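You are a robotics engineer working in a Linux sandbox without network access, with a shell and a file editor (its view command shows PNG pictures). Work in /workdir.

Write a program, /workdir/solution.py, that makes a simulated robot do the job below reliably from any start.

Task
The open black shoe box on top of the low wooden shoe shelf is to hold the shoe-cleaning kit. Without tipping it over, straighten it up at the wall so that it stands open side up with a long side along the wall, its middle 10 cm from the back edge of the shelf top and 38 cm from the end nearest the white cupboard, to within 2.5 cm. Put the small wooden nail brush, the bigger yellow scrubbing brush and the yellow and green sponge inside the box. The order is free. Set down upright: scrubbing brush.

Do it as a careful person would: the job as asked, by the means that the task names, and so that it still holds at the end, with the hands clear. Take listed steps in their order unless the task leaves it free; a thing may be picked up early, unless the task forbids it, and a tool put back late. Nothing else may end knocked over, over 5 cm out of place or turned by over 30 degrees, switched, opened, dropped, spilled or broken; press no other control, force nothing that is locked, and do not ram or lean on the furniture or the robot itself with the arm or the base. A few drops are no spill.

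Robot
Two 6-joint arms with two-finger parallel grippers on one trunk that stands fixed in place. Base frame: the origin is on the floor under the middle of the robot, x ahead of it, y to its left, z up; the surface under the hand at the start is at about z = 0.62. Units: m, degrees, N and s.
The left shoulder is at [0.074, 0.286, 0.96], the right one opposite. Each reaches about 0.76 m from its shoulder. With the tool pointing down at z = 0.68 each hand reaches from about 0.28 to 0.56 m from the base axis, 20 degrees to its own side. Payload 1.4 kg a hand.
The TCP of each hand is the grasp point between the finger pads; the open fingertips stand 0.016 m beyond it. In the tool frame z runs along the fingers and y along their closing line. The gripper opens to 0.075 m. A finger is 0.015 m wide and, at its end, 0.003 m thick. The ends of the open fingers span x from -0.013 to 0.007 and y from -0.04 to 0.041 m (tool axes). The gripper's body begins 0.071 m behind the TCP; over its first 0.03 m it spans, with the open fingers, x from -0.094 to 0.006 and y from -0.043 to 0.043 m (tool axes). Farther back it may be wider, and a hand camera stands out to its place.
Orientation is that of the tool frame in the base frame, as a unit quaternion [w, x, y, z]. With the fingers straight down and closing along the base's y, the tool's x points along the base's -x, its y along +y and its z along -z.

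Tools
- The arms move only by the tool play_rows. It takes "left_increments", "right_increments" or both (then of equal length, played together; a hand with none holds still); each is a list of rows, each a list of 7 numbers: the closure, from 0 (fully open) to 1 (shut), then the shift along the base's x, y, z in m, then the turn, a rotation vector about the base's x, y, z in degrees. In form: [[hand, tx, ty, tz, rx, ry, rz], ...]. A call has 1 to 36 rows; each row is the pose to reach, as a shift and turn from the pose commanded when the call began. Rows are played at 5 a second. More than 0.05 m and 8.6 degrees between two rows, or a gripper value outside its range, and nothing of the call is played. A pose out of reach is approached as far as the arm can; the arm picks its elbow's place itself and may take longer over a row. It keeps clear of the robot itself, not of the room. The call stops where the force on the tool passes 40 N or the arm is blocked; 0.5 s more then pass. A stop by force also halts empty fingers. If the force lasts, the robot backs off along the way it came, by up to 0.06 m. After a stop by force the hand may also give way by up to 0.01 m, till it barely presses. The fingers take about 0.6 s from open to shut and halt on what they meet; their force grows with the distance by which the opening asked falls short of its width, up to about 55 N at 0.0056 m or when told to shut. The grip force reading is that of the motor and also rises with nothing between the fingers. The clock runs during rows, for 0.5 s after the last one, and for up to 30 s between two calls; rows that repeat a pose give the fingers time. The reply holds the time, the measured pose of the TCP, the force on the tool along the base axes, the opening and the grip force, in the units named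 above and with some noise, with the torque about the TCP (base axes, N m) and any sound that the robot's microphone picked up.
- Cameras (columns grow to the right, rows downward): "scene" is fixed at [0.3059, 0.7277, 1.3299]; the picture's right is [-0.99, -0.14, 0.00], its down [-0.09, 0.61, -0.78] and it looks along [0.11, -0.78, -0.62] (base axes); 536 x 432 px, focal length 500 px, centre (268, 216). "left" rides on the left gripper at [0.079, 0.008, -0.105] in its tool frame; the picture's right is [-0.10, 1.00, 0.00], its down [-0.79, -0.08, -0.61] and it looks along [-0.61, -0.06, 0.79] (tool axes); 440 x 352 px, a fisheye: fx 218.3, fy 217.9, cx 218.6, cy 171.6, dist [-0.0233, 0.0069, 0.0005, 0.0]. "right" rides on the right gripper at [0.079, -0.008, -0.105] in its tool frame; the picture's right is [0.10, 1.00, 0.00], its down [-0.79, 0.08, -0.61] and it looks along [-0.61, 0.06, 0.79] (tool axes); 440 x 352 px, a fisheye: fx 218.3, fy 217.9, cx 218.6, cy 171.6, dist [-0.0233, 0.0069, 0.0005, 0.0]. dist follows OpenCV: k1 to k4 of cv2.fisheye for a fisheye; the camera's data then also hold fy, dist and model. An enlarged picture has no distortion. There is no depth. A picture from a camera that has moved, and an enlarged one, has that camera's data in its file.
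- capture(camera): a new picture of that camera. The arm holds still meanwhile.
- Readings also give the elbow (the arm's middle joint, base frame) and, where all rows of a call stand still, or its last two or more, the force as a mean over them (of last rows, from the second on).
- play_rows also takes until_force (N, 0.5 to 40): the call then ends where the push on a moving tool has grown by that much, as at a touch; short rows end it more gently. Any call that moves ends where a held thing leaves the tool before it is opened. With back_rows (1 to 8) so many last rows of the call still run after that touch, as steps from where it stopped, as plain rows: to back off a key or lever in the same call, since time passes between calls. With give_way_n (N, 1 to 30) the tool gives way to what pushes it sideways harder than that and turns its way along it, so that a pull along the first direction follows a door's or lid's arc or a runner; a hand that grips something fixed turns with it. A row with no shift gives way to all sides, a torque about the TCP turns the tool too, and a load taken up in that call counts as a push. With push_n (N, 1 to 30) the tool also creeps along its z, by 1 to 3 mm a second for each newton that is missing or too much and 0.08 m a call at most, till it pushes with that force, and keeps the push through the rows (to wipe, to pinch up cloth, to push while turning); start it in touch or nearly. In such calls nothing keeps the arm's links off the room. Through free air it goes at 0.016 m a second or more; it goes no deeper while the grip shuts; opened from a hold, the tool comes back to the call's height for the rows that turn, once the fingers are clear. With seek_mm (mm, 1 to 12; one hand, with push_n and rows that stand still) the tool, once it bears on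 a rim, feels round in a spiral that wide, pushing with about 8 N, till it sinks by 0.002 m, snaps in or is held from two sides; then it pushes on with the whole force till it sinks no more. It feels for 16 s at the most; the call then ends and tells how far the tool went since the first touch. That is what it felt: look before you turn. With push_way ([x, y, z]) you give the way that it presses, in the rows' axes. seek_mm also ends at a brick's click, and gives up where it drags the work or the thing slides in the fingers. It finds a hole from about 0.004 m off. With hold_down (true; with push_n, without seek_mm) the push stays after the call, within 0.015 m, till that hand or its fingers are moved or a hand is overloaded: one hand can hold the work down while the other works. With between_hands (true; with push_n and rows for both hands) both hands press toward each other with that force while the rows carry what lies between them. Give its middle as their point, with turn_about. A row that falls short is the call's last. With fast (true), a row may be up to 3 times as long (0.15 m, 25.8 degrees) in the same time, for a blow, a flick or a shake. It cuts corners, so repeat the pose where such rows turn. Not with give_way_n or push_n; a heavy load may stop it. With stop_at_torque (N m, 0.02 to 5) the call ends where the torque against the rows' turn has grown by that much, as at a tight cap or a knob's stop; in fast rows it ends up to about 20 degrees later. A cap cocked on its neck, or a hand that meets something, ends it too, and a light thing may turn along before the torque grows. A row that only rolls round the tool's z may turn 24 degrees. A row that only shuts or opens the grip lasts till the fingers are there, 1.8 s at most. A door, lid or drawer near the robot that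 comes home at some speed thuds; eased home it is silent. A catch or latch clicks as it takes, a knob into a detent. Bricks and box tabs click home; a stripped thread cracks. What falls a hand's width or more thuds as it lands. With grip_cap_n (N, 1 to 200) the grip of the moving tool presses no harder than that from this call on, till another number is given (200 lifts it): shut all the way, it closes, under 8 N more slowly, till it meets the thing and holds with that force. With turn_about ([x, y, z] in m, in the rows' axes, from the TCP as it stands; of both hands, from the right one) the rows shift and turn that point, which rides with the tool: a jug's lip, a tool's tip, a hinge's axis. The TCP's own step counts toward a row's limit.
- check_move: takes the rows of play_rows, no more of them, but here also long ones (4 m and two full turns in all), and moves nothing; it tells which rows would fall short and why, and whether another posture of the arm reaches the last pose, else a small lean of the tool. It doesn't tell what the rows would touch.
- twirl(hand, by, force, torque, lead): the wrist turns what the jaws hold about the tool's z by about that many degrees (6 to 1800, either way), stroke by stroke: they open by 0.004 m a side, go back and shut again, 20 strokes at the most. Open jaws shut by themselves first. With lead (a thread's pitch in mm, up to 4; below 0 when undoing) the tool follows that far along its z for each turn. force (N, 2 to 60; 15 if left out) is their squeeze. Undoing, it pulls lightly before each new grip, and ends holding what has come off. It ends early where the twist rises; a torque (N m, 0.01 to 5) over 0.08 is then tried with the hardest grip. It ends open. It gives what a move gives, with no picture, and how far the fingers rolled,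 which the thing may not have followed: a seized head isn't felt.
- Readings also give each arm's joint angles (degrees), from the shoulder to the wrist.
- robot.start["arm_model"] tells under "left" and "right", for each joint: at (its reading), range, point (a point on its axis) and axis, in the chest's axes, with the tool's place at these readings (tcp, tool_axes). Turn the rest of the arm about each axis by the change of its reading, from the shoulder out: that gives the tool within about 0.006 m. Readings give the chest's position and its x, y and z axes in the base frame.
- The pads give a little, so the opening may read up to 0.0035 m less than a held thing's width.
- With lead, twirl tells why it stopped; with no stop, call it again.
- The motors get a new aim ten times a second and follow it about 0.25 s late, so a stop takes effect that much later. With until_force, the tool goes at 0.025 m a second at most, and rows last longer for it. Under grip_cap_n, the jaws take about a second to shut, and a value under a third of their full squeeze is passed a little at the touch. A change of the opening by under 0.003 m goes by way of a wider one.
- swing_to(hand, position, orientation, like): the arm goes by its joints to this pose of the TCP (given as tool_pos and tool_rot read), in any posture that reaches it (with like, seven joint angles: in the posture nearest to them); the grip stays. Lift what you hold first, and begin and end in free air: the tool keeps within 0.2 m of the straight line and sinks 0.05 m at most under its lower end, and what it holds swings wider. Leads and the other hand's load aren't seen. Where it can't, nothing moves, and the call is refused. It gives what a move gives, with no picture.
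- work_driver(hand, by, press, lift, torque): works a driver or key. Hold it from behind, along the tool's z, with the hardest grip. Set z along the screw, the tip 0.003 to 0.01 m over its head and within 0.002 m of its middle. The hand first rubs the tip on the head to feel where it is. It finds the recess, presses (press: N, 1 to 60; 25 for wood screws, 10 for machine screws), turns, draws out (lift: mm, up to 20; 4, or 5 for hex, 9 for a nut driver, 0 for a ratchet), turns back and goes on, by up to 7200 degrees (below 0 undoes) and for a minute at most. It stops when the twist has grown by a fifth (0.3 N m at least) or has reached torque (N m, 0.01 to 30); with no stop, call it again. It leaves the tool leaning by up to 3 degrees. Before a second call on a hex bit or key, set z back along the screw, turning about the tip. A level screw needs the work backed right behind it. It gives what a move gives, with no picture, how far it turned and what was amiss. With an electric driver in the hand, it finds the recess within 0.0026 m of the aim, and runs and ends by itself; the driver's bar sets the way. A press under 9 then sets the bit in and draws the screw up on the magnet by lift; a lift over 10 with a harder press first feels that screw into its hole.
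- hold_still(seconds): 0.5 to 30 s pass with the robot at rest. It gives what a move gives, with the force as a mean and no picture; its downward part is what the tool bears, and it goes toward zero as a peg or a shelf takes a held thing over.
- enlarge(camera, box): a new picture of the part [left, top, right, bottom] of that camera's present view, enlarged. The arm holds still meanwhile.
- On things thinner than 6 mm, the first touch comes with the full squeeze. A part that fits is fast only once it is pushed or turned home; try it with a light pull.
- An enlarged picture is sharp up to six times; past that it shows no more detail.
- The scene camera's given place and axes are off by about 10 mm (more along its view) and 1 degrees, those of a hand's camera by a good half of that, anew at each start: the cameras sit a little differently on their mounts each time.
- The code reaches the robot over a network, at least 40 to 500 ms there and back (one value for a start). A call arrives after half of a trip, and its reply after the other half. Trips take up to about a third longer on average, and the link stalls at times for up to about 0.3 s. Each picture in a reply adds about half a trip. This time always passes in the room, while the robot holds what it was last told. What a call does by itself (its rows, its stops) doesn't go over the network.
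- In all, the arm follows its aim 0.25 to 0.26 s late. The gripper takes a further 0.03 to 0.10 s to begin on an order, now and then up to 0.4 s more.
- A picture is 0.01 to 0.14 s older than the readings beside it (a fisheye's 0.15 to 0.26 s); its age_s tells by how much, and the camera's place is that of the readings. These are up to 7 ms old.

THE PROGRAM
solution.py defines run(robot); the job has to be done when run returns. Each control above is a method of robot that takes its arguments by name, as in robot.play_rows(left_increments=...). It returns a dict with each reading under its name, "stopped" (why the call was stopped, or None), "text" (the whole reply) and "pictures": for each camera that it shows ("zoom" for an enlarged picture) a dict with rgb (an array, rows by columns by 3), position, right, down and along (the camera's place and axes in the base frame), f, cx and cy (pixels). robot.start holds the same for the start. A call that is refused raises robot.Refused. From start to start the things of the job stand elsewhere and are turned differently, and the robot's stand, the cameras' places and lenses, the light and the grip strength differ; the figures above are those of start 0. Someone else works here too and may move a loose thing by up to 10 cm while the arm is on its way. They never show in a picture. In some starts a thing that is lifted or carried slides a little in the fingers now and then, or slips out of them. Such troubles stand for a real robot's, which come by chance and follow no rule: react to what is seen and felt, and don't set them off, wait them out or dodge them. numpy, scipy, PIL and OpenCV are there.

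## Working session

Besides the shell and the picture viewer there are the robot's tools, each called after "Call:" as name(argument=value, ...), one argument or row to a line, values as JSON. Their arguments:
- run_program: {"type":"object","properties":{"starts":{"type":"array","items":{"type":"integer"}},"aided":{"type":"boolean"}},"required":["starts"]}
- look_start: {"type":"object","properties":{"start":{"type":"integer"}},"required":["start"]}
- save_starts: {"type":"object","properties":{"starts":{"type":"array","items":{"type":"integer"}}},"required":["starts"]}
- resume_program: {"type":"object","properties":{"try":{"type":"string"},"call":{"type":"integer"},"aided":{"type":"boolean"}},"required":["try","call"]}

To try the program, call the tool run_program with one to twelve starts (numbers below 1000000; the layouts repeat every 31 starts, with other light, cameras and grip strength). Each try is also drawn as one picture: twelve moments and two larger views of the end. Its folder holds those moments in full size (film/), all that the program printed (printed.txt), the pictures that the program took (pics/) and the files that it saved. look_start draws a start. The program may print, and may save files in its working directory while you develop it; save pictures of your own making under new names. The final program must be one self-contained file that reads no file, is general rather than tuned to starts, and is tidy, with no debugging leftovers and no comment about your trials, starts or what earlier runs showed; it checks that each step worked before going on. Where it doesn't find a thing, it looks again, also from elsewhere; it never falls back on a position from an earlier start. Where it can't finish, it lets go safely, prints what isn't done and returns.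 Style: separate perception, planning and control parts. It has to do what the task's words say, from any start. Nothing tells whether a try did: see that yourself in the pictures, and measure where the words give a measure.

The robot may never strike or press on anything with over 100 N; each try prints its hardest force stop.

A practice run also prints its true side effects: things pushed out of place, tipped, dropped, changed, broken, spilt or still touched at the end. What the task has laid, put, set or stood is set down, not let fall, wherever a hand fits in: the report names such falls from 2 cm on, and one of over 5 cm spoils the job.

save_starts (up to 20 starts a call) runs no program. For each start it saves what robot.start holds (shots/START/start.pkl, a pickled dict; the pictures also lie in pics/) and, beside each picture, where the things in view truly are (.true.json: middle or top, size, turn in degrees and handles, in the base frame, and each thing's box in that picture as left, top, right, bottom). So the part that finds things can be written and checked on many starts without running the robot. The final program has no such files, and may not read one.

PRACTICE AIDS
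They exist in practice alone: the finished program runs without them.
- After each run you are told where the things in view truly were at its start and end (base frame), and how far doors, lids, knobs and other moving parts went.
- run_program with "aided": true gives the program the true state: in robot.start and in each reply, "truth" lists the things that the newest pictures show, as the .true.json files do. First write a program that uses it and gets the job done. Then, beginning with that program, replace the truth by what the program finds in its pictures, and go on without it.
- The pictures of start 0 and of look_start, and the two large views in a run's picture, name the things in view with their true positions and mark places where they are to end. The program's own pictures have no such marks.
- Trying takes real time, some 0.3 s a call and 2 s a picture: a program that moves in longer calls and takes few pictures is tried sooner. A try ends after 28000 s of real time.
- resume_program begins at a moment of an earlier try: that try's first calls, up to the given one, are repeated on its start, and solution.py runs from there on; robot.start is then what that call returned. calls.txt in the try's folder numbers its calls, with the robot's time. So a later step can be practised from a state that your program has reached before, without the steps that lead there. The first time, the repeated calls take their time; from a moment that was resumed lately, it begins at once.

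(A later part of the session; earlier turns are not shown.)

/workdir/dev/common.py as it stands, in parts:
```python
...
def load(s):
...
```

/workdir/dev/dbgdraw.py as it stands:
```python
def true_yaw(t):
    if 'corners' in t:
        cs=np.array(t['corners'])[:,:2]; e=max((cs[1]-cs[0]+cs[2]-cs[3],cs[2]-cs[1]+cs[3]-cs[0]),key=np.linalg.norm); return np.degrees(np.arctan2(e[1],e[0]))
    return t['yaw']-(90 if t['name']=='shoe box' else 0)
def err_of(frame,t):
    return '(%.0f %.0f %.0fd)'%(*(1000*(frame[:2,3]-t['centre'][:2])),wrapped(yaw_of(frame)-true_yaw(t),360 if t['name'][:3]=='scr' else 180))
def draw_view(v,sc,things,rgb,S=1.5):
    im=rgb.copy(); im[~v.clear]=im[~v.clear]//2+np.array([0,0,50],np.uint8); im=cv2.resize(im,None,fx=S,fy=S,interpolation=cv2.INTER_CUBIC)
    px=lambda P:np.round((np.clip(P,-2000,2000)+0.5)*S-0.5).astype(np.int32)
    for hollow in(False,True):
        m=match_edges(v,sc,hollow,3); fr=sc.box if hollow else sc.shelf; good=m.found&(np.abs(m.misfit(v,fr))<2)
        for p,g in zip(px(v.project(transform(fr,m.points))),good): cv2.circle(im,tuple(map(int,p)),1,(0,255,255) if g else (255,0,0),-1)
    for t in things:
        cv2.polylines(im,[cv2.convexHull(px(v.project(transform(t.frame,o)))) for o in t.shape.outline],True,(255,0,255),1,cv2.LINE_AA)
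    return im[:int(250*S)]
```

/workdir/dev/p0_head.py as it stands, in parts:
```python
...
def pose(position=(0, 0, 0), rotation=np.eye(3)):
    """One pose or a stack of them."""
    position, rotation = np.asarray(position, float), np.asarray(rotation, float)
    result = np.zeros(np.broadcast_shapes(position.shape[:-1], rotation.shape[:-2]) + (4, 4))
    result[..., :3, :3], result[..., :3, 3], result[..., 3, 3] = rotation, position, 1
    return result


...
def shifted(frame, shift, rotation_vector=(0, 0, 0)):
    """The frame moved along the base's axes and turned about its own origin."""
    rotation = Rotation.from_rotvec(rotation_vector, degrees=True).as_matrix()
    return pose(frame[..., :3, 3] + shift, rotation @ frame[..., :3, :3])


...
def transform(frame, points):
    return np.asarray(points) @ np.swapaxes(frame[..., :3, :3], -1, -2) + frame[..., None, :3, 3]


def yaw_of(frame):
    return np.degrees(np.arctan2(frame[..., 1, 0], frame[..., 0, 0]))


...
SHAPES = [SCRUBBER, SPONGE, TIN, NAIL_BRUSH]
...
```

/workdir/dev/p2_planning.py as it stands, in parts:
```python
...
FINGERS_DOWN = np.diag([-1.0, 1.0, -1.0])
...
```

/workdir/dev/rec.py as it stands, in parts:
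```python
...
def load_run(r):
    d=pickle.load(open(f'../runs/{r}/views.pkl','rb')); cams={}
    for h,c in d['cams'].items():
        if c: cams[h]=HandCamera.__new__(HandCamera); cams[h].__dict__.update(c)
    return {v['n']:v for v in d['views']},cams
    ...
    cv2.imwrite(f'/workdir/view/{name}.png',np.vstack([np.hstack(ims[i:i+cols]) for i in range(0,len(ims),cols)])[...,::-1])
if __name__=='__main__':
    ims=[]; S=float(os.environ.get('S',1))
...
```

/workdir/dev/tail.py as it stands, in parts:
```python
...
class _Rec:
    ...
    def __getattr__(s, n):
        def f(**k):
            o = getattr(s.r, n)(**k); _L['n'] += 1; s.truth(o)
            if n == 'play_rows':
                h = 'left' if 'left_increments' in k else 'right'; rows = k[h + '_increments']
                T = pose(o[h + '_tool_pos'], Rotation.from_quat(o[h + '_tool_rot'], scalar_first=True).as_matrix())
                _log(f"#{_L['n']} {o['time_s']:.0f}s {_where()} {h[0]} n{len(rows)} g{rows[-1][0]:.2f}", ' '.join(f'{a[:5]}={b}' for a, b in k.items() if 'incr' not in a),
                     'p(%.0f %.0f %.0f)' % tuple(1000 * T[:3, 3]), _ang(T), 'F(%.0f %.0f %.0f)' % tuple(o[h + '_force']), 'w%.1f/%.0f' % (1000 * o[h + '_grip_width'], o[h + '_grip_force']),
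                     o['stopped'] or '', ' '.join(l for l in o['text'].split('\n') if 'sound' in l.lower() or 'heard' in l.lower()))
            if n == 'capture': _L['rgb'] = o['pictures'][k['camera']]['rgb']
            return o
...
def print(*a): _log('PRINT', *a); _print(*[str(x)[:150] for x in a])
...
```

Call:
run_program(
  starts=[1,2,3,4,5,6,7,8,9,10],
  aided=true,
)

```text
start 1: the program ran to its end; ended at 193 s after 115 calls; force stops 0; side effects: none; picture: runs/007_start1/film.png
truly, at the start (base frame, m): shoe box middle [0.462, 0.088, 0.678], turned 105.0 degrees; shoe shelf top top [0.475, 0.0, 0.62], turned -90.0 degrees; nail brush middle [0.379, -0.161, 0.637], turned 177.0 degrees; shoe box top [0.462, 0.088, 0.624], turned 105.0 degrees; scrubbing brush middle [0.417, 0.31, 0.662], turned 0.0 degrees; sponge middle [0.412, -0.28, 0.636]; neutral polish lid middle [0.55, -0.32, 0.639], turned 0.0 degrees; neutral shoe polish tin middle [0.55, -0.32, 0.63], turned 0.0 degrees
truly, at the end (base frame, m): shoe box middle [0.536, -0.003, 0.678], turned 91.0 degrees; nail brush middle [0.507, 0.019, 0.641], turned -91.0 degrees; shoe box top [0.536, -0.003, 0.624], turned 91.0 degrees; scrubbing brush middle [0.564, 0.058, 0.666], turned -90.0 degrees; sponge middle [0.544, -0.095, 0.64]; neutral polish lid middle [0.55, -0.32, 0.639], turned 0.0 degrees; neutral shoe polish tin middle [0.55, -0.32, 0.63], turned 0.0 degrees
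truly, parts that move: pedal bin lid turns from 0 (shut) to 94 (open) degrees: -0 at the start, -0 to -0 on the way, -0 at the end
Done.

start 2: the program ran to its end; ended at 183 s after 114 calls; force stops 0; side effects: none; picture: runs/007_start2/film.png
truly, at the start (base frame, m): shoe box middle [0.36, -0.023, 0.678], turned 105.0 degrees; shoe shelf top top [0.425, -0.05, 0.62], turned -90.0 degrees; nail brush middle [0.365, -0.24, 0.637], turned 0.0 degrees; shoe box top [0.36, -0.023, 0.624], turned 105.0 degrees; scrubbing brush middle [0.516, 0.282, 0.662], turned 10.0 degrees; sponge middle [0.395, -0.336, 0.636]
truly, at the end (base frame, m): shoe box middle [0.485, -0.055, 0.678], turned 90.0 degrees; nail brush middle [0.445, -0.043, 0.641], turned 91.0 degrees; shoe box top [0.485, -0.055, 0.624], turned 90.0 degrees; scrubbing brush middle [0.522, 0.002, 0.666], turned -90.0 degrees; sponge middle [0.453, -0.153, 0.64]; neutral polish lid middle [0.545, -0.37, 0.639], turned 0.0 degrees; neutral shoe polish tin middle [0.545, -0.37, 0.63], turned 0.0 degrees
truly, parts that move: pedal bin lid turns from 0 (shut) to 94 (open) degrees: -0 at the start, -0 to -0 on the way, -0 at the end
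Done.

start 3: the program ran to its end; ended at 161 s after 108 calls; force stops 0; side effects: none; picture: runs/007_start3/film.png
truly, at the start (base frame, m): shoe box middle [0.457, -0.001, 0.678], turned 105.0 degrees; shoe shelf top top [0.475, -0.05, 0.62], turned -90.0 degrees; nail brush middle [0.457, -0.244, 0.637], turned -10.0 degrees; shoe box top [0.457, -0.001, 0.624], turned 105.0 degrees; scrubbing brush middle [0.479, 0.286, 0.662], turned -163.0 degrees; sponge middle [0.387, -0.353, 0.636]; neutral polish lid middle [0.57, -0.347, 0.639], turned 0.0 degrees; neutral shoe polish tin middle [0.57, -0.347, 0.63], turned 0.0 degrees
truly, at the end (base frame, m): shoe box middle [0.537, -0.057, 0.678], turned 90.0 degrees; shoe shelf top top [0.475, -0.05, 0.62], turned -90.0 degrees; nail brush middle [0.507, -0.023, 0.641], turned 89.0 degrees; shoe box top [0.537, -0.057, 0.624], turned 90.0 degrees; scrubbing brush middle [0.565, 0.001, 0.666], turned 90.0 degrees; sponge middle [0.536, -0.141, 0.64]; neutral polish lid middle [0.57, -0.347, 0.639], turned 0.0 degrees; neutral shoe polish tin middle [0.57, -0.347, 0.63], turned 0.0 degrees
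truly, parts that move: pedal bin lid turns from 0 (shut) to 94 (open) degrees: -0 at the start, -0 to -0 on the way, -0 at the end; shoe dryer knob turns from 0 (shut) to 90 (open) degrees: 0 at the start, 0 to 0 on the way, 0 at the end
Done.

start 4: the program ran to its end; ended at 212 s after 130 calls; force stops 0; side effects: none; picture: runs/007_start4/film.png
truly, at the start (base frame, m): shoe box middle [0.425, -0.044, 0.678], turned 105.0 degrees; shoe shelf top top [0.475, -0.1, 0.62], turned -90.0 degrees; nail brush middle [0.379, -0.269, 0.637], turned -9.0 degrees; shoe box top [0.425, -0.044, 0.624], turned 105.0 degrees; scrubbing brush middle [0.517, 0.233, 0.662], turned -19.0 degrees; sponge middle [0.434, -0.394, 0.636]
truly, at the end (base frame, m): shoe box middle [0.531, -0.105, 0.678], turned 91.0 degrees; nail brush middle [0.496, -0.062, 0.641], turned 91.0 degrees; shoe box top [0.531, -0.105, 0.624], turned 91.0 degrees; scrubbing brush middle [0.563, -0.035, 0.666], turned -88.0 degrees; sponge middle [0.526, -0.188, 0.64]; neutral polish lid middle [0.57, -0.392, 0.639], turned 0.0 degrees; neutral shoe polish tin middle [0.57, -0.392, 0.63], turned 0.0 degrees
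truly, parts that move: shoe dryer door turns from 0 (shut) to 110 (open) degrees: 0 at the start, 0 to 0 on the way, 0 at the end; shoe dryer knob turns from 0 (shut) to 90 (open) degrees: 0 at the start, 0 to 0 on the way, 0 at the end; pedal bin lid turns from 0 (shut) to 94 (open) degrees: -0 at the start, -0 to -0 on the way, -0 at the end
Setback: the nail brush has moved
Done.

start 5: the program ran to its end; ended at 206 s after 121 calls; force stops 0; side effects: sponge tipped; picture: runs/007_start5/film.png
truly, at the start (base frame, m): shoe box middle [0.389, -0.022, 0.678], turned 105.0 degrees; shoe shelf top top [0.425, -0.1, 0.62], turned -90.0 degrees; nail brush middle [0.403, -0.265, 0.637], turned 74.0 degrees; shoe box top [0.389, -0.022, 0.624], turned 105.0 degrees; scrubbing brush middle [0.395, 0.236, 0.662], turned 0.0 degrees; sponge middle [0.31, -0.334, 0.636]; neutral polish lid middle [0.52, -0.377, 0.639], turned 0.0 degrees; neutral shoe polish tin middle [0.52, -0.377, 0.63], turned 0.0 degrees
truly, at the end (base frame, m): shoe box middle [0.485, -0.105, 0.678], turned 90.0 degrees; nail brush middle [0.456, -0.101, 0.641], turned -90.0 degrees; shoe box top [0.485, -0.105, 0.624], turned 90.0 degrees; scrubbing brush middle [0.518, -0.056, 0.666], turned -90.0 degrees; sponge middle [0.325, -0.288, 0.653]; neutral polish lid middle [0.52, -0.377, 0.639], turned 0.0 degrees; neutral shoe polish tin middle [0.52, -0.377, 0.63], turned 0.0 degrees
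truly, parts that move: shoe dryer door turns from 0 (shut) to 110 (open) degrees: 0 at the start, 0 to 0 on the way, 0 at the end; shoe dryer knob turns from 0 (shut) to 90 (open) degrees: 0 at the start, 0 to 0 on the way, 0 at the end; pedal bin lid turns from 0 (shut) to 94 (open) degrees: -0 at the start, -0 to -0 on the way, -0 at the end
Setback: the nail brush is not in view
Done.

start 6: the program ran to its end; ended at 215 s after 139 calls; force stops 0; side effects: nail brush was let fall 4 cm into its place; picture: runs/007_start6/film.png
truly, at the start (base frame, m): shoe box middle [0.514, 0.067, 0.678], turned 105.0 degrees; shoe shelf top top [0.525, 0.0, 0.62], turned -90.0 degrees; nail brush middle [0.499, -0.175, 0.637], turned 158.0 degrees; shoe box top [0.514, 0.067, 0.624], turned 105.0 degrees; scrubbing brush middle [0.499, 0.325, 0.662], turned 155.0 degrees; sponge middle [0.531, -0.329, 0.636]
truly, at the end (base frame, m): shoe box middle [0.584, -0.004, 0.678], turned 90.0 degrees; shoe shelf top top [0.525, 0.0, 0.62], turned -90.0 degrees; nail brush middle [0.564, 0.027, 0.641], turned -92.0 degrees; shoe box top [0.584, -0.004, 0.624], turned 90.0 degrees; scrubbing brush middle [0.63, 0.061, 0.666], turned 90.0 degrees; sponge middle [0.555, -0.077, 0.64]; neutral polish lid middle [0.638, -0.32, 0.639], turned 0.0 degrees; neutral shoe polish tin middle [0.638, -0.32, 0.63], turned 0.0 degrees
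truly, parts that move: pedal bin lid turns from 0 (shut) to 94 (open) degrees: -0 at the start, -0 to -0 on the way, -0 at the end
Done.

start 7: the program ran to its end; ended at 214 s after 116 calls; force stops 0; side effects: nail brush was let fall 2 cm into its place; picture: runs/007_start7/film.png
truly, at the start (base frame, m): shoe box middle [0.431, 0.063, 0.678], turned 105.0 degrees; shoe shelf top top [0.475, -0.05, 0.62], turned -90.0 degrees; nail brush middle [0.374, -0.194, 0.637], turned 174.0 degrees; shoe box top [0.431, 0.063, 0.624], turned 105.0 degrees; scrubbing brush middle [0.437, 0.297, 0.662], turned 0.0 degrees; sponge middle [0.388, -0.379, 0.636]
truly, at the end (base frame, m): shoe box middle [0.534, -0.053, 0.678], turned 90.0 degrees; shoe shelf top top [0.475, -0.05, 0.62], turned -90.0 degrees; nail brush middle [0.503, -0.022, 0.641], turned -89.0 degrees; shoe box top [0.534, -0.053, 0.624], turned 90.0 degrees; scrubbing brush middle [0.574, 0.006, 0.666], turned -90.0 degrees; sponge middle [0.54, -0.141, 0.64]; neutral polish lid middle [0.57, -0.333, 0.639], turned 0.0 degrees; neutral shoe polish tin middle [0.57, -0.333, 0.63], turned 0.0 degrees
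truly, parts that move: pedal bin lid turns from 0 (shut) to 94 (open) degrees: -0 at the start, -0 to -0 on the way, -0 at the end
Done.

start 8: the program ran to its end; ended at 196 s after 112 calls; force stops 0; side effects: none; picture: runs/007_start8/film.png
truly, at the start (base frame, m): shoe box middle [0.458, -0.025, 0.678], turned 105.0 degrees; shoe shelf top top [0.475, -0.05, 0.62], turned -90.0 degrees; nail brush middle [0.523, -0.239, 0.637], turned 10.0 degrees; shoe box top [0.458, -0.025, 0.624], turned 105.0 degrees; scrubbing brush middle [0.444, 0.264, 0.662], turned -178.0 degrees; sponge middle [0.446, -0.328, 0.636]
truly, at the end (base frame, m): shoe box middle [0.533, -0.053, 0.678], turned 91.0 degrees; nail brush middle [0.494, -0.021, 0.641], turned 91.0 degrees; shoe box top [0.533, -0.053, 0.624], turned 91.0 degrees; scrubbing brush middle [0.559, 0.003, 0.666], turned 91.0 degrees; sponge middle [0.527, -0.137, 0.64]; neutral polish lid middle [0.591, -0.37, 0.639], turned 0.0 degrees; neutral shoe polish tin middle [0.591, -0.37, 0.63], turned 0.0 degrees
truly, parts that move: pedal bin lid turns from 0 (shut) to 94 (open) degrees: -0 at the start, -0 to -0 on the way, -0 at the end
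Done.

start 9: the program ran to its end; ended at 202 s after 121 calls; force stops 0; side effects: none; picture: runs/007_start9/film.png
truly, at the start (base frame, m): shoe box middle [0.481, 0.054, 0.678], turned 105.0 degrees; shoe shelf top top [0.525, 0.0, 0.62], turned -90.0 degrees; nail brush middle [0.552, -0.194, 0.637], turned -58.0 degrees; shoe box top [0.481, 0.054, 0.624], turned 105.0 degrees; scrubbing brush middle [0.551, 0.297, 0.662], turned -17.0 degrees; sponge middle [0.42, -0.321, 0.636]; neutral polish lid middle [0.597, -0.32, 0.639], turned 0.0 degrees; neutral shoe polish tin middle [0.597, -0.32, 0.63], turned 0.0 degrees
truly, at the end (base frame, m): shoe box middle [0.586, -0.006, 0.678], turned 90.0 degrees; shoe shelf top top [0.525, 0.0, 0.62], turned -90.0 degrees; nail brush middle [0.551, 0.016, 0.641], turned -89.0 degrees; shoe box top [0.586, -0.006, 0.624], turned 90.0 degrees; scrubbing brush middle [0.624, 0.045, 0.666], turned -90.0 degrees; sponge middle [0.601, -0.096, 0.64]; neutral polish lid middle [0.597, -0.32, 0.639], turned 0.0 degrees; neutral shoe polish tin middle [0.597, -0.32, 0.63], turned 0.0 degrees
truly, parts that move: pedal bin lid turns from 0 (shut) to 94 (open) degrees: -0 at the start, -0 to -0 on the way, -0 at the end
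Setback: the nail brush has moved
Done.

start 10: the program ran to its end; ended at 195 s after 133 calls; force stops 0; side effects: none; picture: runs/007_start10/film.png
truly, at the start (base frame, m): shoe box middle [0.533, 0.037, 0.678], turned 105.0 degrees; shoe shelf top top [0.525, -0.05, 0.62], turned -90.0 degrees; nail brush middle [0.49, -0.205, 0.637], turned 31.0 degrees; shoe box top [0.533, 0.037, 0.624], turned 105.0 degrees; scrubbing brush middle [0.519, 0.289, 0.662], turned -173.0 degrees; sponge middle [0.512, -0.327, 0.636]
truly, at the end (base frame, m): shoe box middle [0.586, -0.051, 0.678], turned 91.0 degrees; nail brush middle [0.561, -0.007, 0.641], turned 91.0 degrees; shoe box top [0.586, -0.051, 0.624], turned 91.0 degrees; scrubbing brush middle [0.625, 0.008, 0.666], turned 90.0 degrees; sponge middle [0.589, -0.146, 0.64]; neutral polish lid middle [0.62, -0.351, 0.639], turned 0.0 degrees; neutral shoe polish tin middle [0.62, -0.351, 0.63], turned 0.0 degrees
truly, parts that move: pedal bin lid turns from 0 (shut) to 94 (open) degrees: -0 at the start, -0 to -0 on the way, -0 at the end; shoe dryer knob turns from 0 (shut) to 90 (open) degrees: 0 at the start, 0 to 0 on the way, 0 at the end
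Done.
```

```bash
cd /workdir; sed -n 8,36p runs/007_start5/log.txt | cut -c1-190; echo; grep -H "stopped" runs/007_*/log.txt | cut -c1-190; echo; grep -B6 -A1 stopped runs/007_start6/log.txt | cut -c1-150
```

```text
#13 26s take>travel r n17 g0.00  p(313 -341 697) -88/-11/1 F(-0 0 3) w75.0/0  
  #14 look e(3 4 3|1.8 0.5 -0.2) agree 0.40 0.89 box (-1 1 -0d) | pol2 1.00 (521 -376 103d) | spo1 1.00 (-3 -1 1d)
#15 29s take r n5 g0.00  p(305 -338 678) -88/-14/0 F(-0 0 2) w75.0/0  
  #16 look e(6 5 5|1.8 0.9 -0.5) agree 0.55 0.85 box (-1 1 -0d) | pol2 1.00 (521 -376 121d) | spo1 1.00 (-2 -0 0d)
#17 31s take r n4 g0.00  p(304 -339 672) -88/-14/0 F(-0 1 2) w75.0/0  
#18 33s take r n7 g0.00 until=12 p(304 -339 639) -88/-14/1 F(-1 0 2) w75.0/0  
  #19 look e(7 5 4|1.7 1.0 -0.9) agree 0.00 0.00 box (-1 1 -0d)
#20 36s take r n3 g1.00 grip_=12 p(307 -339 638) -88/-14/2 F(1 -0 1) w47.5/8  
  #21 look e(8 6 4|1.9 1.1 -1.1) agree 0.00 0.00 box (-1 1 -0d)
#22 40s put r n10 g1.00  p(302 -336 789) -88/-15/1 F(0 0 -2) w47.3/7  
  #23 look e(8 6 4|2.1 1.5 -1.2) agree 0.88 0.60 box (-1 1 -0d)
#24 45s put>travel r n24 g1.00  p(386 -161 800) 64/-17/-2 F(-2 -3 2) w47.3/8  
#25 48s put>travel r n8 g1.00  p(407 -115 793) 105/-18/1 F(4 4 -2) w47.3/8  
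  #27 look e(-1 -0 2|-0.8 -2.7 1.0) e(4 5 4|1.1 4.4 -0.4) agree 0.86 0.64 box (1 1 -0d)
#28 50s put r n5 g1.00  p(411 -110 781) 106/-18/-4 F(2 1 -1) w47.3/8  
#29 53s put r n10 g1.00  p(412 -106 679) 106/-18/-5 F(-3 -2 2) w47.3/8  
  #30 look e(3 5 -2|0.4 4.3 -1.8) agree 0.56 0.17 box (1 1 -0d)
#31 56s put r n8 g1.00 until=8 p(414 -107 652) 106/-18/-5 F(-3 -2 5) w47.5/8  
  #32 look e(3 5 -2|0.2 4.3 -2.0) agree 0.40 1.00 box (1 1 -0d)
#33 58s put r n3 g0.00  p(413 -108 651) 107/-18/-5 F(-2 -1 4) w75.0/0  
#34 60s put r n10 g0.00  p(408 -116 786) 107/-19/-3 F(1 0 -2) w75.0/0  
#35 62s put r n3 g0.00  p(408 -115 786) 107/-19/-3 F(1 1 -2) w75.0/0  
  #36 look e(2 4 -1|-0.4 3.6 -0.8) agree 0.40 0.70 box (1 1 -0d) | spo MISSING
#37 67s survey>travel r n19 g0.00  p(313 -410 964) 1/11/-0 F(-0 0 -3) w75.0/0  
  #39 look e(-0 -1 2|-0.8 -2.7 1.0) e(0 8 -1|3.3 1.0 -0.4) agree 0.97 0.88 box (-0 0 -0d) | nai3 1.00 (-0 2 1d) | pol2 1.00 (522 -378 130d) | scr0 1.00 (-0 0 1d)
#40 74s take>travel r n19 g0.00  p(411 -263 703) -105/-4/2 F(0 -1 1) w75.0/0  
  #41 look e(-1 4 3|0.1 2.7 -0.9) agree 0.10 0.00 box (-0 0 -0d) | nai MISSING
PRINT Setback: the nail brush is not in view
#42 79s survey>travel r n19 g0.00  p(307 -410 948) 1/10/-1 F(0 1 -2) w75.0/0  

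runs/007_start1/log.txt:#32 56s put r n10 g1.00 until=8 p(490 11 657) 107/-5/-19 F(3 3 -0) w38.6/7 stopped in row 10 (right hand): the force on the tool changed by as much as was asked; the 
runs/007_start1/log.txt:#59 102s put r n10 g1.00 until=8 p(428 113 671) 108/36/-3 F(3 1 -2) w35.5/35 stopped in row 6 (right hand): the force on the tool changed by as much as was asked; the
runs/007_start1/log.txt:#85 143s put l n9 g1.00 until=8 p(478 157 716) -76/8/-2 F(2 0 -3) w25.4/44 stopped in row 4 (left hand): the force on the tool changed by as much as was asked; the co
runs/007_start10/log.txt:#48 76s put r n8 g1.00 until=8 p(476 -53 654) 92/-7/-8 F(4 4 -4) w42.6/7 stopped in row 6 (right hand): the force on the tool changed by as much as was asked; the co
runs/007_start10/log.txt:#74 111s put r n8 g1.00 until=8 p(452 87 659) 93/33/-0 F(7 6 -4) w35.3/40 stopped in row 6 (right hand): the force on the tool changed by as much as was asked; the c
runs/007_start10/log.txt:#102 150s put l n9 g1.00 until=8 p(519 92 703) -92/13/5 F(0 -1 -1) w25.8/51 stopped in row 5 (left hand): the force on the tool changed by as much as was asked; the 
runs/007_start3/log.txt:#30 46s put r n8 g1.00 until=8 p(479 -88 658) 105/-18/-7 F(3 2 -1) w42.9/8 stopped in row 6 (right hand): the force on the tool changed by as much as was asked; the c
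runs/007_start3/log.txt:#58 89s put r n8 g1.00 until=8 p(419 24 669) 104/14/2 F(-2 -3 0) w35.3/35 stopped in row 3 (right hand): the force on the tool changed by as much as was asked; the co
runs/007_start3/log.txt:#85 128s put l n9 g1.00 until=8 p(473 60 710) -74/10/-2 F(-1 0 -2) w25.1/46 stopped in row 5 (left hand): the force on the tool changed by as much as was asked; the c
runs/007_start4/log.txt:#71 116s put r n9 g1.00 until=8 p(384 -12 674) 106/-2/3 F(-3 -2 -0) w35.2/36 stopped in row 3 (right hand): the force on the tool changed by as much as was asked; the
runs/007_start4/log.txt:#100 162s put l n9 g1.00 until=8 p(437 16 705) -73/12/2 F(0 -0 -0) w25.6/53 stopped in row 8 (left hand): the force on the tool changed by as much as was asked; the c
runs/007_start5/log.txt:#63 114s put r n9 g1.00 until=8 p(356 -8 661) 106/-7/-3 F(1 1 -0) w35.5/39 stopped in row 8 (right hand): the force on the tool changed by as much as was asked; the c
runs/007_start5/log.txt:#91 158s put l n9 g1.00 until=8 p(409 45 694) -76/6/-1 F(1 -1 -1) w25.0/46 stopped in row 9 (left hand): the force on the tool changed by as much as was asked; the co
runs/007_start6/log.txt:#52 83s put r n8 g1.00 until=8 p(449 -5 663) 1/7/9 F(1 1 0) w38.0/8 stopped in row 5 (right hand): the force on the tool changed by as much as was asked; the commande
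runs/007_start6/log.txt:#81 126s put r n11 g1.00 until=8 p(459 99 692) 90/33/-1 F(-1 -0 -1) w35.4/38 stopped in row 3 (right hand): the force on the tool changed by as much as was asked; the
runs/007_start6/log.txt:#109 167s put l n9 g1.00 until=8 p(527 120 701) -91/8/11 F(1 -1 1) w26.0/44 stopped in row 9 (left hand): the force on the tool changed by as much as was asked; the c
runs/007_start7/log.txt:#30 56s put r n9 g1.00 until=8 p(458 -19 670) 110/-13/-7 F(0 0 -1) w41.6/7 stopped in row 5 (right hand): the force on the tool changed by as much as was asked; the c
runs/007_start7/log.txt:#61 113s put r n10 g1.00 until=8 p(396 92 673) 109/26/-1 F(3 2 -2) w35.4/38 stopped in row 5 (right hand): the force on the tool changed by as much as was asked; the 
runs/007_start8/log.txt:#31 60s put r n8 g1.00 until=8 p(476 -111 646) 107/-15/4 F(3 1 -1) w48.0/8 stopped in row 8 (right hand): the force on the tool changed by as much as was asked; the c
runs/007_start8/log.txt:#58 104s put r n8 g1.00 until=8 p(412 -4 676) 105/24/12 F(4 4 -3) w36.4/35 stopped in row 2 (right hand): the force on the tool changed by as much as was asked; the c
runs/007_start8/log.txt:#85 149s put l n8 g1.00 until=8 p(472 35 693) -77/15/-1 F(-1 0 -0) w25.2/45 stopped in row 8 (left hand): the force on the tool changed by as much as was asked; the c
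runs/007_start9/log.txt:#32 54s put r n9 g1.00 until=8 p(513 -28 675) 105/-8/-18 F(-0 1 -2) w40.3/8 stopped in row 5 (right hand): the force on the tool changed by as much as was asked; the 
runs/007_start9/log.txt:#63 107s put r n8 g1.00 until=8 p(443 69 652) -74/-8/-1 F(4 3 -3) w35.4/36 stopped in row 5 (right hand): the force on the tool changed by as much as was asked; the c
runs/007_start9/log.txt:#90 150s put l n8 g1.00 until=8 p(500 120 694) -72/15/-2 F(1 -0 0) w25.0/53 stopped in row 8 (left hand): the force on the tool changed by as much as was asked; the c

  #45 look e(-0 -2 -1|0.2 -1.2 0.1) agree 0.00 0.00 box (-1 1 -0d)
#46 76s put>travel r n13 g1.00  p(459 -8 812) -1/8/9 F(-8 -6 0) w38.0/8  
  #48 look e(-2 -1 -1|-0.4 1.3 1.2) e(1 -1 -2|-0.4 -0.9 -0.9) agree 0.97 0.75 box (-1 1 -0d)
#49 78s put r n5 g1.00  p(452 -4 787) 1/7/9 F(1 -0 2) w38.0/8  
#50 80s put r n9 g1.00  p(448 -5 679) 1/6/9 F(-7 -4 3) w38.0/8  
  #51 look e(2 -3 -2|-0.1 -0.7 -0.6) agree 0.91 0.67 box (-1 1 -0d)
#52 83s put r n8 g1.00 until=8 p(449 -5 663) 1/7/9 F(1 1 0) w38.0/8 stopped in row 5 (right hand): the force on the tool changed by as much as was ask
  #53 look e(3 -3 -1|-0.4 -0.5 -0.6) agree 0.75 1.00 box (-1 1 -0d)
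--
  #75 look e(-2 0 -2|-0.5 1.3 1.3) e(-1 -4 -1|-0.5 0.1 -0.7) agree 0.97 0.80 box (-1 1 -0d)
#76 119s put r n5 g1.00  p(451 95 780) 91/32/1 F(3 1 -0) w35.4/38  
#77 120s put r n4 g1.00  p(452 95 780) 91/32/1 F(-0 -0 -2) w35.4/39  
#78 122s put r n4 g1.00  p(453 94 781) 90/32/0 F(0 -0 -2) w35.4/39  
#79 124s put r n9 g1.00  p(460 101 696) 90/34/-2 F(-3 -2 2) w35.4/39  
  #80 look e(-1 -4 -2|-1.5 -0.2 -0.7) agree 0.95 1.00 box (-1 1 -0d)
#81 126s put r n11 g1.00 until=8 p(459 99 692) 90/33/-1 F(-1 -0 -1) w35.4/38 stopped in row 3 (right hand): the force on the tool changed by as much a
  #82 look e(-1 -4 -1|-1.9 0.3 -0.7) agree 0.90 1.00 box (-1 1 -0d)
--
  #103 look e(-2 -1 -1|0.4 1.4 1.3) e(-2 -2 -0|-0.0 -0.3 -0.3) agree 0.76 0.46 box (-1 1 -0d)
#104 159s put l n5 g1.00  p(528 118 838) -92/9/10 F(-2 1 0) w26.0/45  
#105 160s put l n4 g1.00  p(523 121 829) -92/8/10 F(-8 4 -0) w26.0/44  
#106 162s put l n4 g1.00  p(525 121 832) -92/8/10 F(-4 2 -2) w26.0/45  
#107 164s put l n9 g1.00  p(529 118 734) -92/8/11 F(-0 -0 0) w26.0/44  
  #108 look e(-2 -1 -1|0.4 1.3 1.2) agree 0.15 0.30 box (-1 1 -0d)
#109 167s put l n9 g1.00 until=8 p(527 120 701) -91/8/11 F(1 -1 1) w26.0/44 stopped in row 9 (left hand): the force on the tool changed by as much as 
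  #110 look e(-1 -2 -1|1.1 1.2 0.7) agree 0.70 1.00 box (-1 1 -0d)
```

```bash
cd /workdir/dev; RAW=1 python rec.py 007_start5 21 30 32 36 39 41
```

```text
(no output)
```

View /workdir/view/m.png

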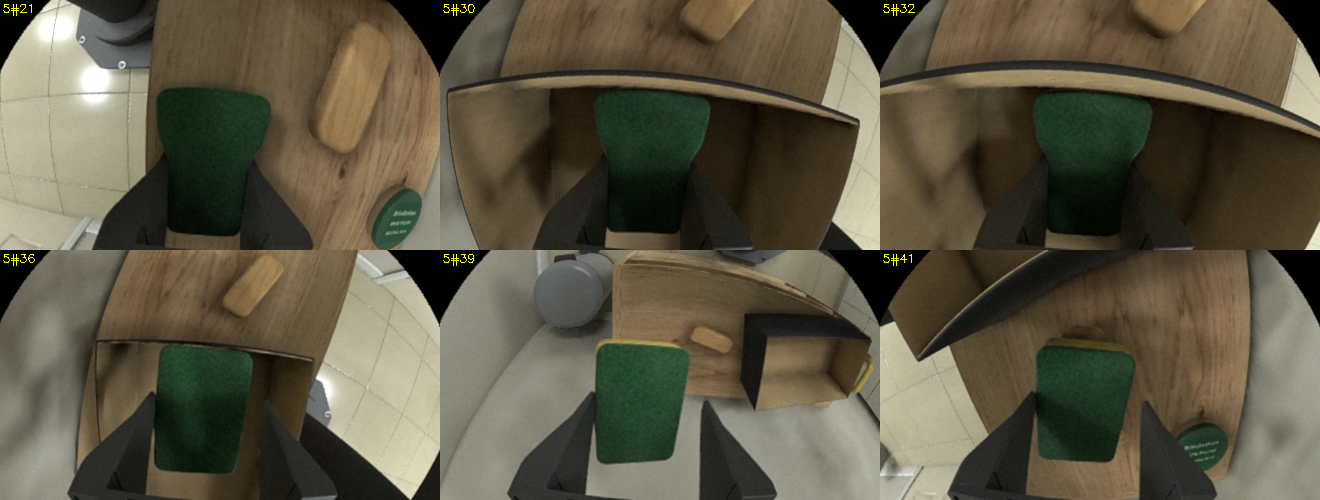

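```bash
cd /workdir/dev; cat > t_slide.py <<'E'
exec(open('rec.py').read().split("if __name__")[0])
for r in sorted(sum([glob.glob(f'../runs/{a}_*') for a in sys.argv[1:]],[])):
    r=os.path.basename(r); V,cams=load_run(r); cur=None; out=[]
    for n,v in V.items():
        if not v['load'] or 'error' not in v: continue
        name=SHAPES[v['load'][0]].name; t=v['truth'][name]
        fix=pose(v['truth']['shoe shelf top']['top'])@np.linalg.inv(v['shelf'])
        tool=fix@shifted(v['reading'],v['error'][:3],v['error'][3:])
        p=transform(np.linalg.inv(tool@v['load'][1]),[t['centre']])[0]-(0,0,SHAPES[v['load'][0]].height/2)
        if name!=cur: out.append('\n    '+name[:3]); cur=name
        out.append('(%.0f %.0f %.0f)'%tuple(1000*p))
    print(r,' '.join(out).replace('-0 ','0 ').replace('-0)','0)'))
E
python t_slide.py 006 007; python - <<'E'
import pickle
d=pickle.load(open('/workdir/runs/007_start5/views.pkl','rb'))
print(d['views'][-1]['truth']['sponge']); print(d['views'][-1]['truth']['scrubbing brush'])
E
```

```text
006_start0 
    spo (0 1 1) (0 1 0) (-2 2 0) (-1 2 -1) (-1 2 0) 
    nai (2 0 0) (1 0 0) (0 1 -1) (1 0 -1) (-1 0 -1) 
    scr (-2 0 0) (-1 1 0) (-3 1 -1) (0 -2 0) (2 -3 0) (0 -1 0)
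007_start1 
    spo (-1 2 0) (0 5 -4) (7 2 -1) (7 4 -5) (6 3 -3) 
    nai (4 1 0) (2 0 0) (-4 -2 -2) (-6 -2 -2) (-4 -1 -3) 
    scr (2 0 0) (1 0 1) (-1 1 1) (-2 3 1) (-2 2 -1)
007_start10 
    spo (1 -2 1) (1 -1 -1) (6 4 -1) (7 3 -3) (6 3 -3) 
    nai (1 1 0) (1 0 0) (-3 -6 4) (-3 -7 4) (-2 -4 2) 
    scr (-2 0 0) (-4 -1 3) (1 -5 0) (2 -5 -1) (1 -4 -2)
007_start2 
    spo (1 6 1) (-1 6 -2) (-10 6 -7) (-9 7 -6) (-10 7 -1) 
    nai (0 1 0) (0 2 -6) (-9 4 -5) (-11 4 -4) (-10 5 -2) 
    scr (1 2 0) (-1 2 0) (-4 5 1) (-4 3 1) (-3 3 0)
007_start3 
    spo (0 0 0) (0 0 -3) (2 -2 -2) (1 -3 -5) (2 -3 -5) 
    nai (-1 -3 0) (0 -4 1) (-4 2 0) (-4 2 0) (-3 2 0) 
    scr (-5 -1 0) (-4 -2 0) (2 -7 1) (2 -7 0) (2 -6 0)
007_start4 
    spo (-2 0 0) (0 -1 0) (5 -1 2) (6 0 0) (3 0 1) 
    nai (0 -3 0) (-1 -4 -1) (-11 -3 -4) (-10 -3 -6) (-11 -3 -6) 
    scr (1 1 0) (1 0 1) (-12 9 1) (-13 10 1) (-12 9 0)
007_start5 
    spo (0 -4 0) (0 -3 -2) (18 -6 -11) (19 -5 -3) (19 -6 -1) 
    nai (-3 -12 -1) (-2 -12 -1) (20 -4 -6) (23 -6 -4) (23 -6 -4) 
    scr (2 0 0) (1 0 1) (3 0 -1) (4 -1 0) (3 -1 0)
007_start6 
    spo (-2 -5 0) (-2 -5 -2) (-3 -1 -3) (-3 -2 -2) (-1 -2 -3) 
    nai (-4 -1 0) (-2 -3 1) (-1 3 0) (-1 3 0) (-1 2 -1) 
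    scr (-1 -1 0) (-2 0 1) (5 -3 -1) (6 -3 -1) (5 -3 -1)
007_start7 
    spo (0 2 1) (0 4 -3) (0 2 1) (3 0 -5) (1 -1 -6) 
    nai (1 -1 0) (1 0 -1) (-1 0 -3) (-2 2 0) (-3 2 -1) 
    scr (2 0 0) (1 0 1) (-5 4 0) (-5 4 0) (-4 3 0)
007_start8 
    spo (-1 0 0) (-3 2 1) (-5 6 2) (-3 5 0) (-2 5 1) 
    nai (2 0 0) (1 2 1) (5 -1 -4) (5 0 -3) (5 0 -3) 
    scr (-3 -2 0) (-3 -1 0) (1 -3 2) (2 -2 1) (1 -2 0)
007_start9 
    spo (0 -4 0) (-1 -5 -3) (-2 -7 -2) (-4 -6 -5) (-4 -5 -5) 
    nai (0 -1 0) (2 -2 0) (-2 -4 -1) (-1 -4 -1) (-2 -3 -2) 
    scr (2 -1 0) (2 -2 0) (2 1 2) (1 3 1) (1 2 -1)
{'name': 'sponge', 'centre': [0.325, -0.288, 0.653], 'corners': [[0.331, -0.24, 0.634], [0.3, -0.245, 0.672], [0.319, -0.337, 0.671], [0.349, -0.331, 0.633]], 'top_z': 0.685}
{'name': 'scrubbing brush', 'centre': [0.518, -0.056, 0.666], 'size': [0.163, 0.063, 0.084], 'yaw': -90.0, 'tilt': 0, 'foot_top_z': [0.624, 0.708], 'handles': [[0.518, -0.047, 0.699]]}
```

```bash
cd /workdir/dev; cat > t_err.py <<'E'
exec(open('rec.py').read().split("if __name__")[0])
f3=lambda p:('(%.0f %.0f %.0f)'%tuple(1000*p)).replace('-0 ','0 ').replace('-0)','0)')
for r in sys.argv[1:]:
    V,cams=load_run(r); v=list(V.values())[-1]
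    fix=pose(v['truth']['shoe shelf top']['top'])@np.linalg.inv(v['shelf'])
    print(r,'shelf off',f3(v['shelf'][:3,3]-v['truth']['shoe shelf top']['top']),'%.1f'%yaw_of(v['shelf']),'mounts',[f3(c.mount[:3,3]) for c in cams.values()])
    for n,v in V.items():
        if not v['load'] or 'error' not in v: continue
        name=SHAPES[v['load'][0]].name; t=v['truth'][name]
        tool=fix@shifted(v['reading'],v['error'][:3],v['error'][3:])
        d=t['centre']-transform(tool@v['load'][1],[(0,0,SHAPES[v['load'][0]].height/2)])[0]
        est=tool[:3,3]-v['reading'][:3,3]
        if v['reading'][2,3]>0.76 or 'take' in v['where']: print('  ',n,name[:3],v['side'][0],f3(v['reading'][:3,3]),'yaw %.0f'%yaw_of(v['reading']@pose((0,0,0),FINGERS_DOWN)),'est',f3(est),v['error'][3:].round(1),'true',f3(est+d))
E
python t_err.py 007_start5 007_start2 007_start4
```

```text
007_start5 shelf off (2 1 0) -0.1 mounts ['(81 10 -105)', '(81 -1 -109)']
   21 spo r (307 -339 638) yaw -87 est (6 5 4) [ 1.9  1.1 -1.1] true (10 5 4)
   23 spo r (302 -336 789) yaw -88 est (6 5 4) [ 2.1  1.5 -1.2] true (9 5 2)
   27 spo r (407 -115 793) yaw 106 est (1 4 4) [ 1.1  4.4 -0.4] true (-1 -15 -6)
   53 nai r (410 -264 647) yaw -105 est (-2 3 1) [ 0.4  2.2 -0.8] true (8 -4 0)
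   55 nai r (395 -264 785) yaw -105 est (-3 3 0) [ 0.3  2.3 -1.1] true (7 -3 -2)
   59 nai r (363 -8 806) yaw 105 est (-3 2 -3) [-1.2  2.5 -0.9] true (-2 -18 -9)
   81 scr l (386 239 688) yaw -1 est (0 0 3) [-0.4 -2.4  1. ] true (2 0 3)
   83 scr l (383 238 834) yaw -1 est (-1 0 2) [-0.6 -2.7  0.9] true (1 0 3)
   85 scr l (411 48 854) yaw -75 est (-1 0 2) [-1.1 -1.9  1.3] true (-1 -3 2)
007_start2 shelf off (2 -1 0) -0.1 mounts ['(79 6 -96)', '(86 -6 -105)']
   21 spo r (395 -333 645) yaw 43 est (0 0 4) [-1.7  1.3 -4.6] true (-3 5 5)
   23 spo r (390 -333 784) yaw 42 est (0 0 3) [-1.6  1.7 -4.5] true (-4 5 1)
   26 spo r (359 -118 800) yaw 109 est (-1 0 7) [-2.6  0.2 -4.8] true (-5 -10 1)
   49 nai r (359 -239 643) yaw 8 est (2 0 2) [-3.1  1.4 -4.3] true (1 1 3)
   51 nai r (355 -238 789) yaw 8 est (1 -1 7) [-2.   1.  -4.1] true (1 1 1)
   54 nai r (325 -14 801) yaw 110 est (2 0 7) [-2.9 -0.7 -5. ] true (1 -10 2)
   76 scr l (511 282 687) yaw 12 est (-2 0 2) [-1.7  0.5 -2. ] true (-2 1 2)
   78 scr l (502 283 831) yaw 11 est (-2 0 2) [-1.7  0.8 -2. ] true (-3 2 2)
   80 scr l (386 47 857) yaw -72 est (-2 0 1) [-1.7  0.4 -2.2] true (2 5 2)
007_start4 shelf off (2 -5 0) 0.1 mounts ['(74 5 -102)', '(86 -7 -113)']
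   22 spo r (432 -391 643) yaw 17 est (1 -1 -2) [-0.5 -5.4 -0.3] true (-1 -1 -1)
   24 spo r (426 -390 788) yaw 17 est (-1 -1 -3) [-0.1 -5.5 -0.5] true (-1 -2 -3)
   27 spo r (443 -131 806) yaw 107 est (-3 -1 -3) [ 0.2 -3.  -1.4] true (-4 4 -1)
   61 nai r (447 -273 654) yaw -8 est (1 -2 0) [ 0.5 -4.4 -0.4] true (2 2 0)
   63 nai r (443 -273 787) yaw -8 est (-1 -2 0) [ 1.  -4.6 -0.4] true (1 1 -1)
   66 nai r (391 -10 811) yaw 105 est (-1 -3 -2) [ 1.9 -2.  -1.2] true (-7 7 -5)
   91 scr l (517 233 698) yaw -19 est (-4 2 -3) [ 2.   5.5 -0.1] true (-2 3 -3)
   93 scr l (510 233 833) yaw -19 est (-5 4 -5) [ 2.1  5.5 -0. ] true (-3 4 -5)
   95 scr l (445 20 864) yaw -75 est (-2 5 -6) [ 2.7  3.1 -1. ] true (3 19 -6)
```

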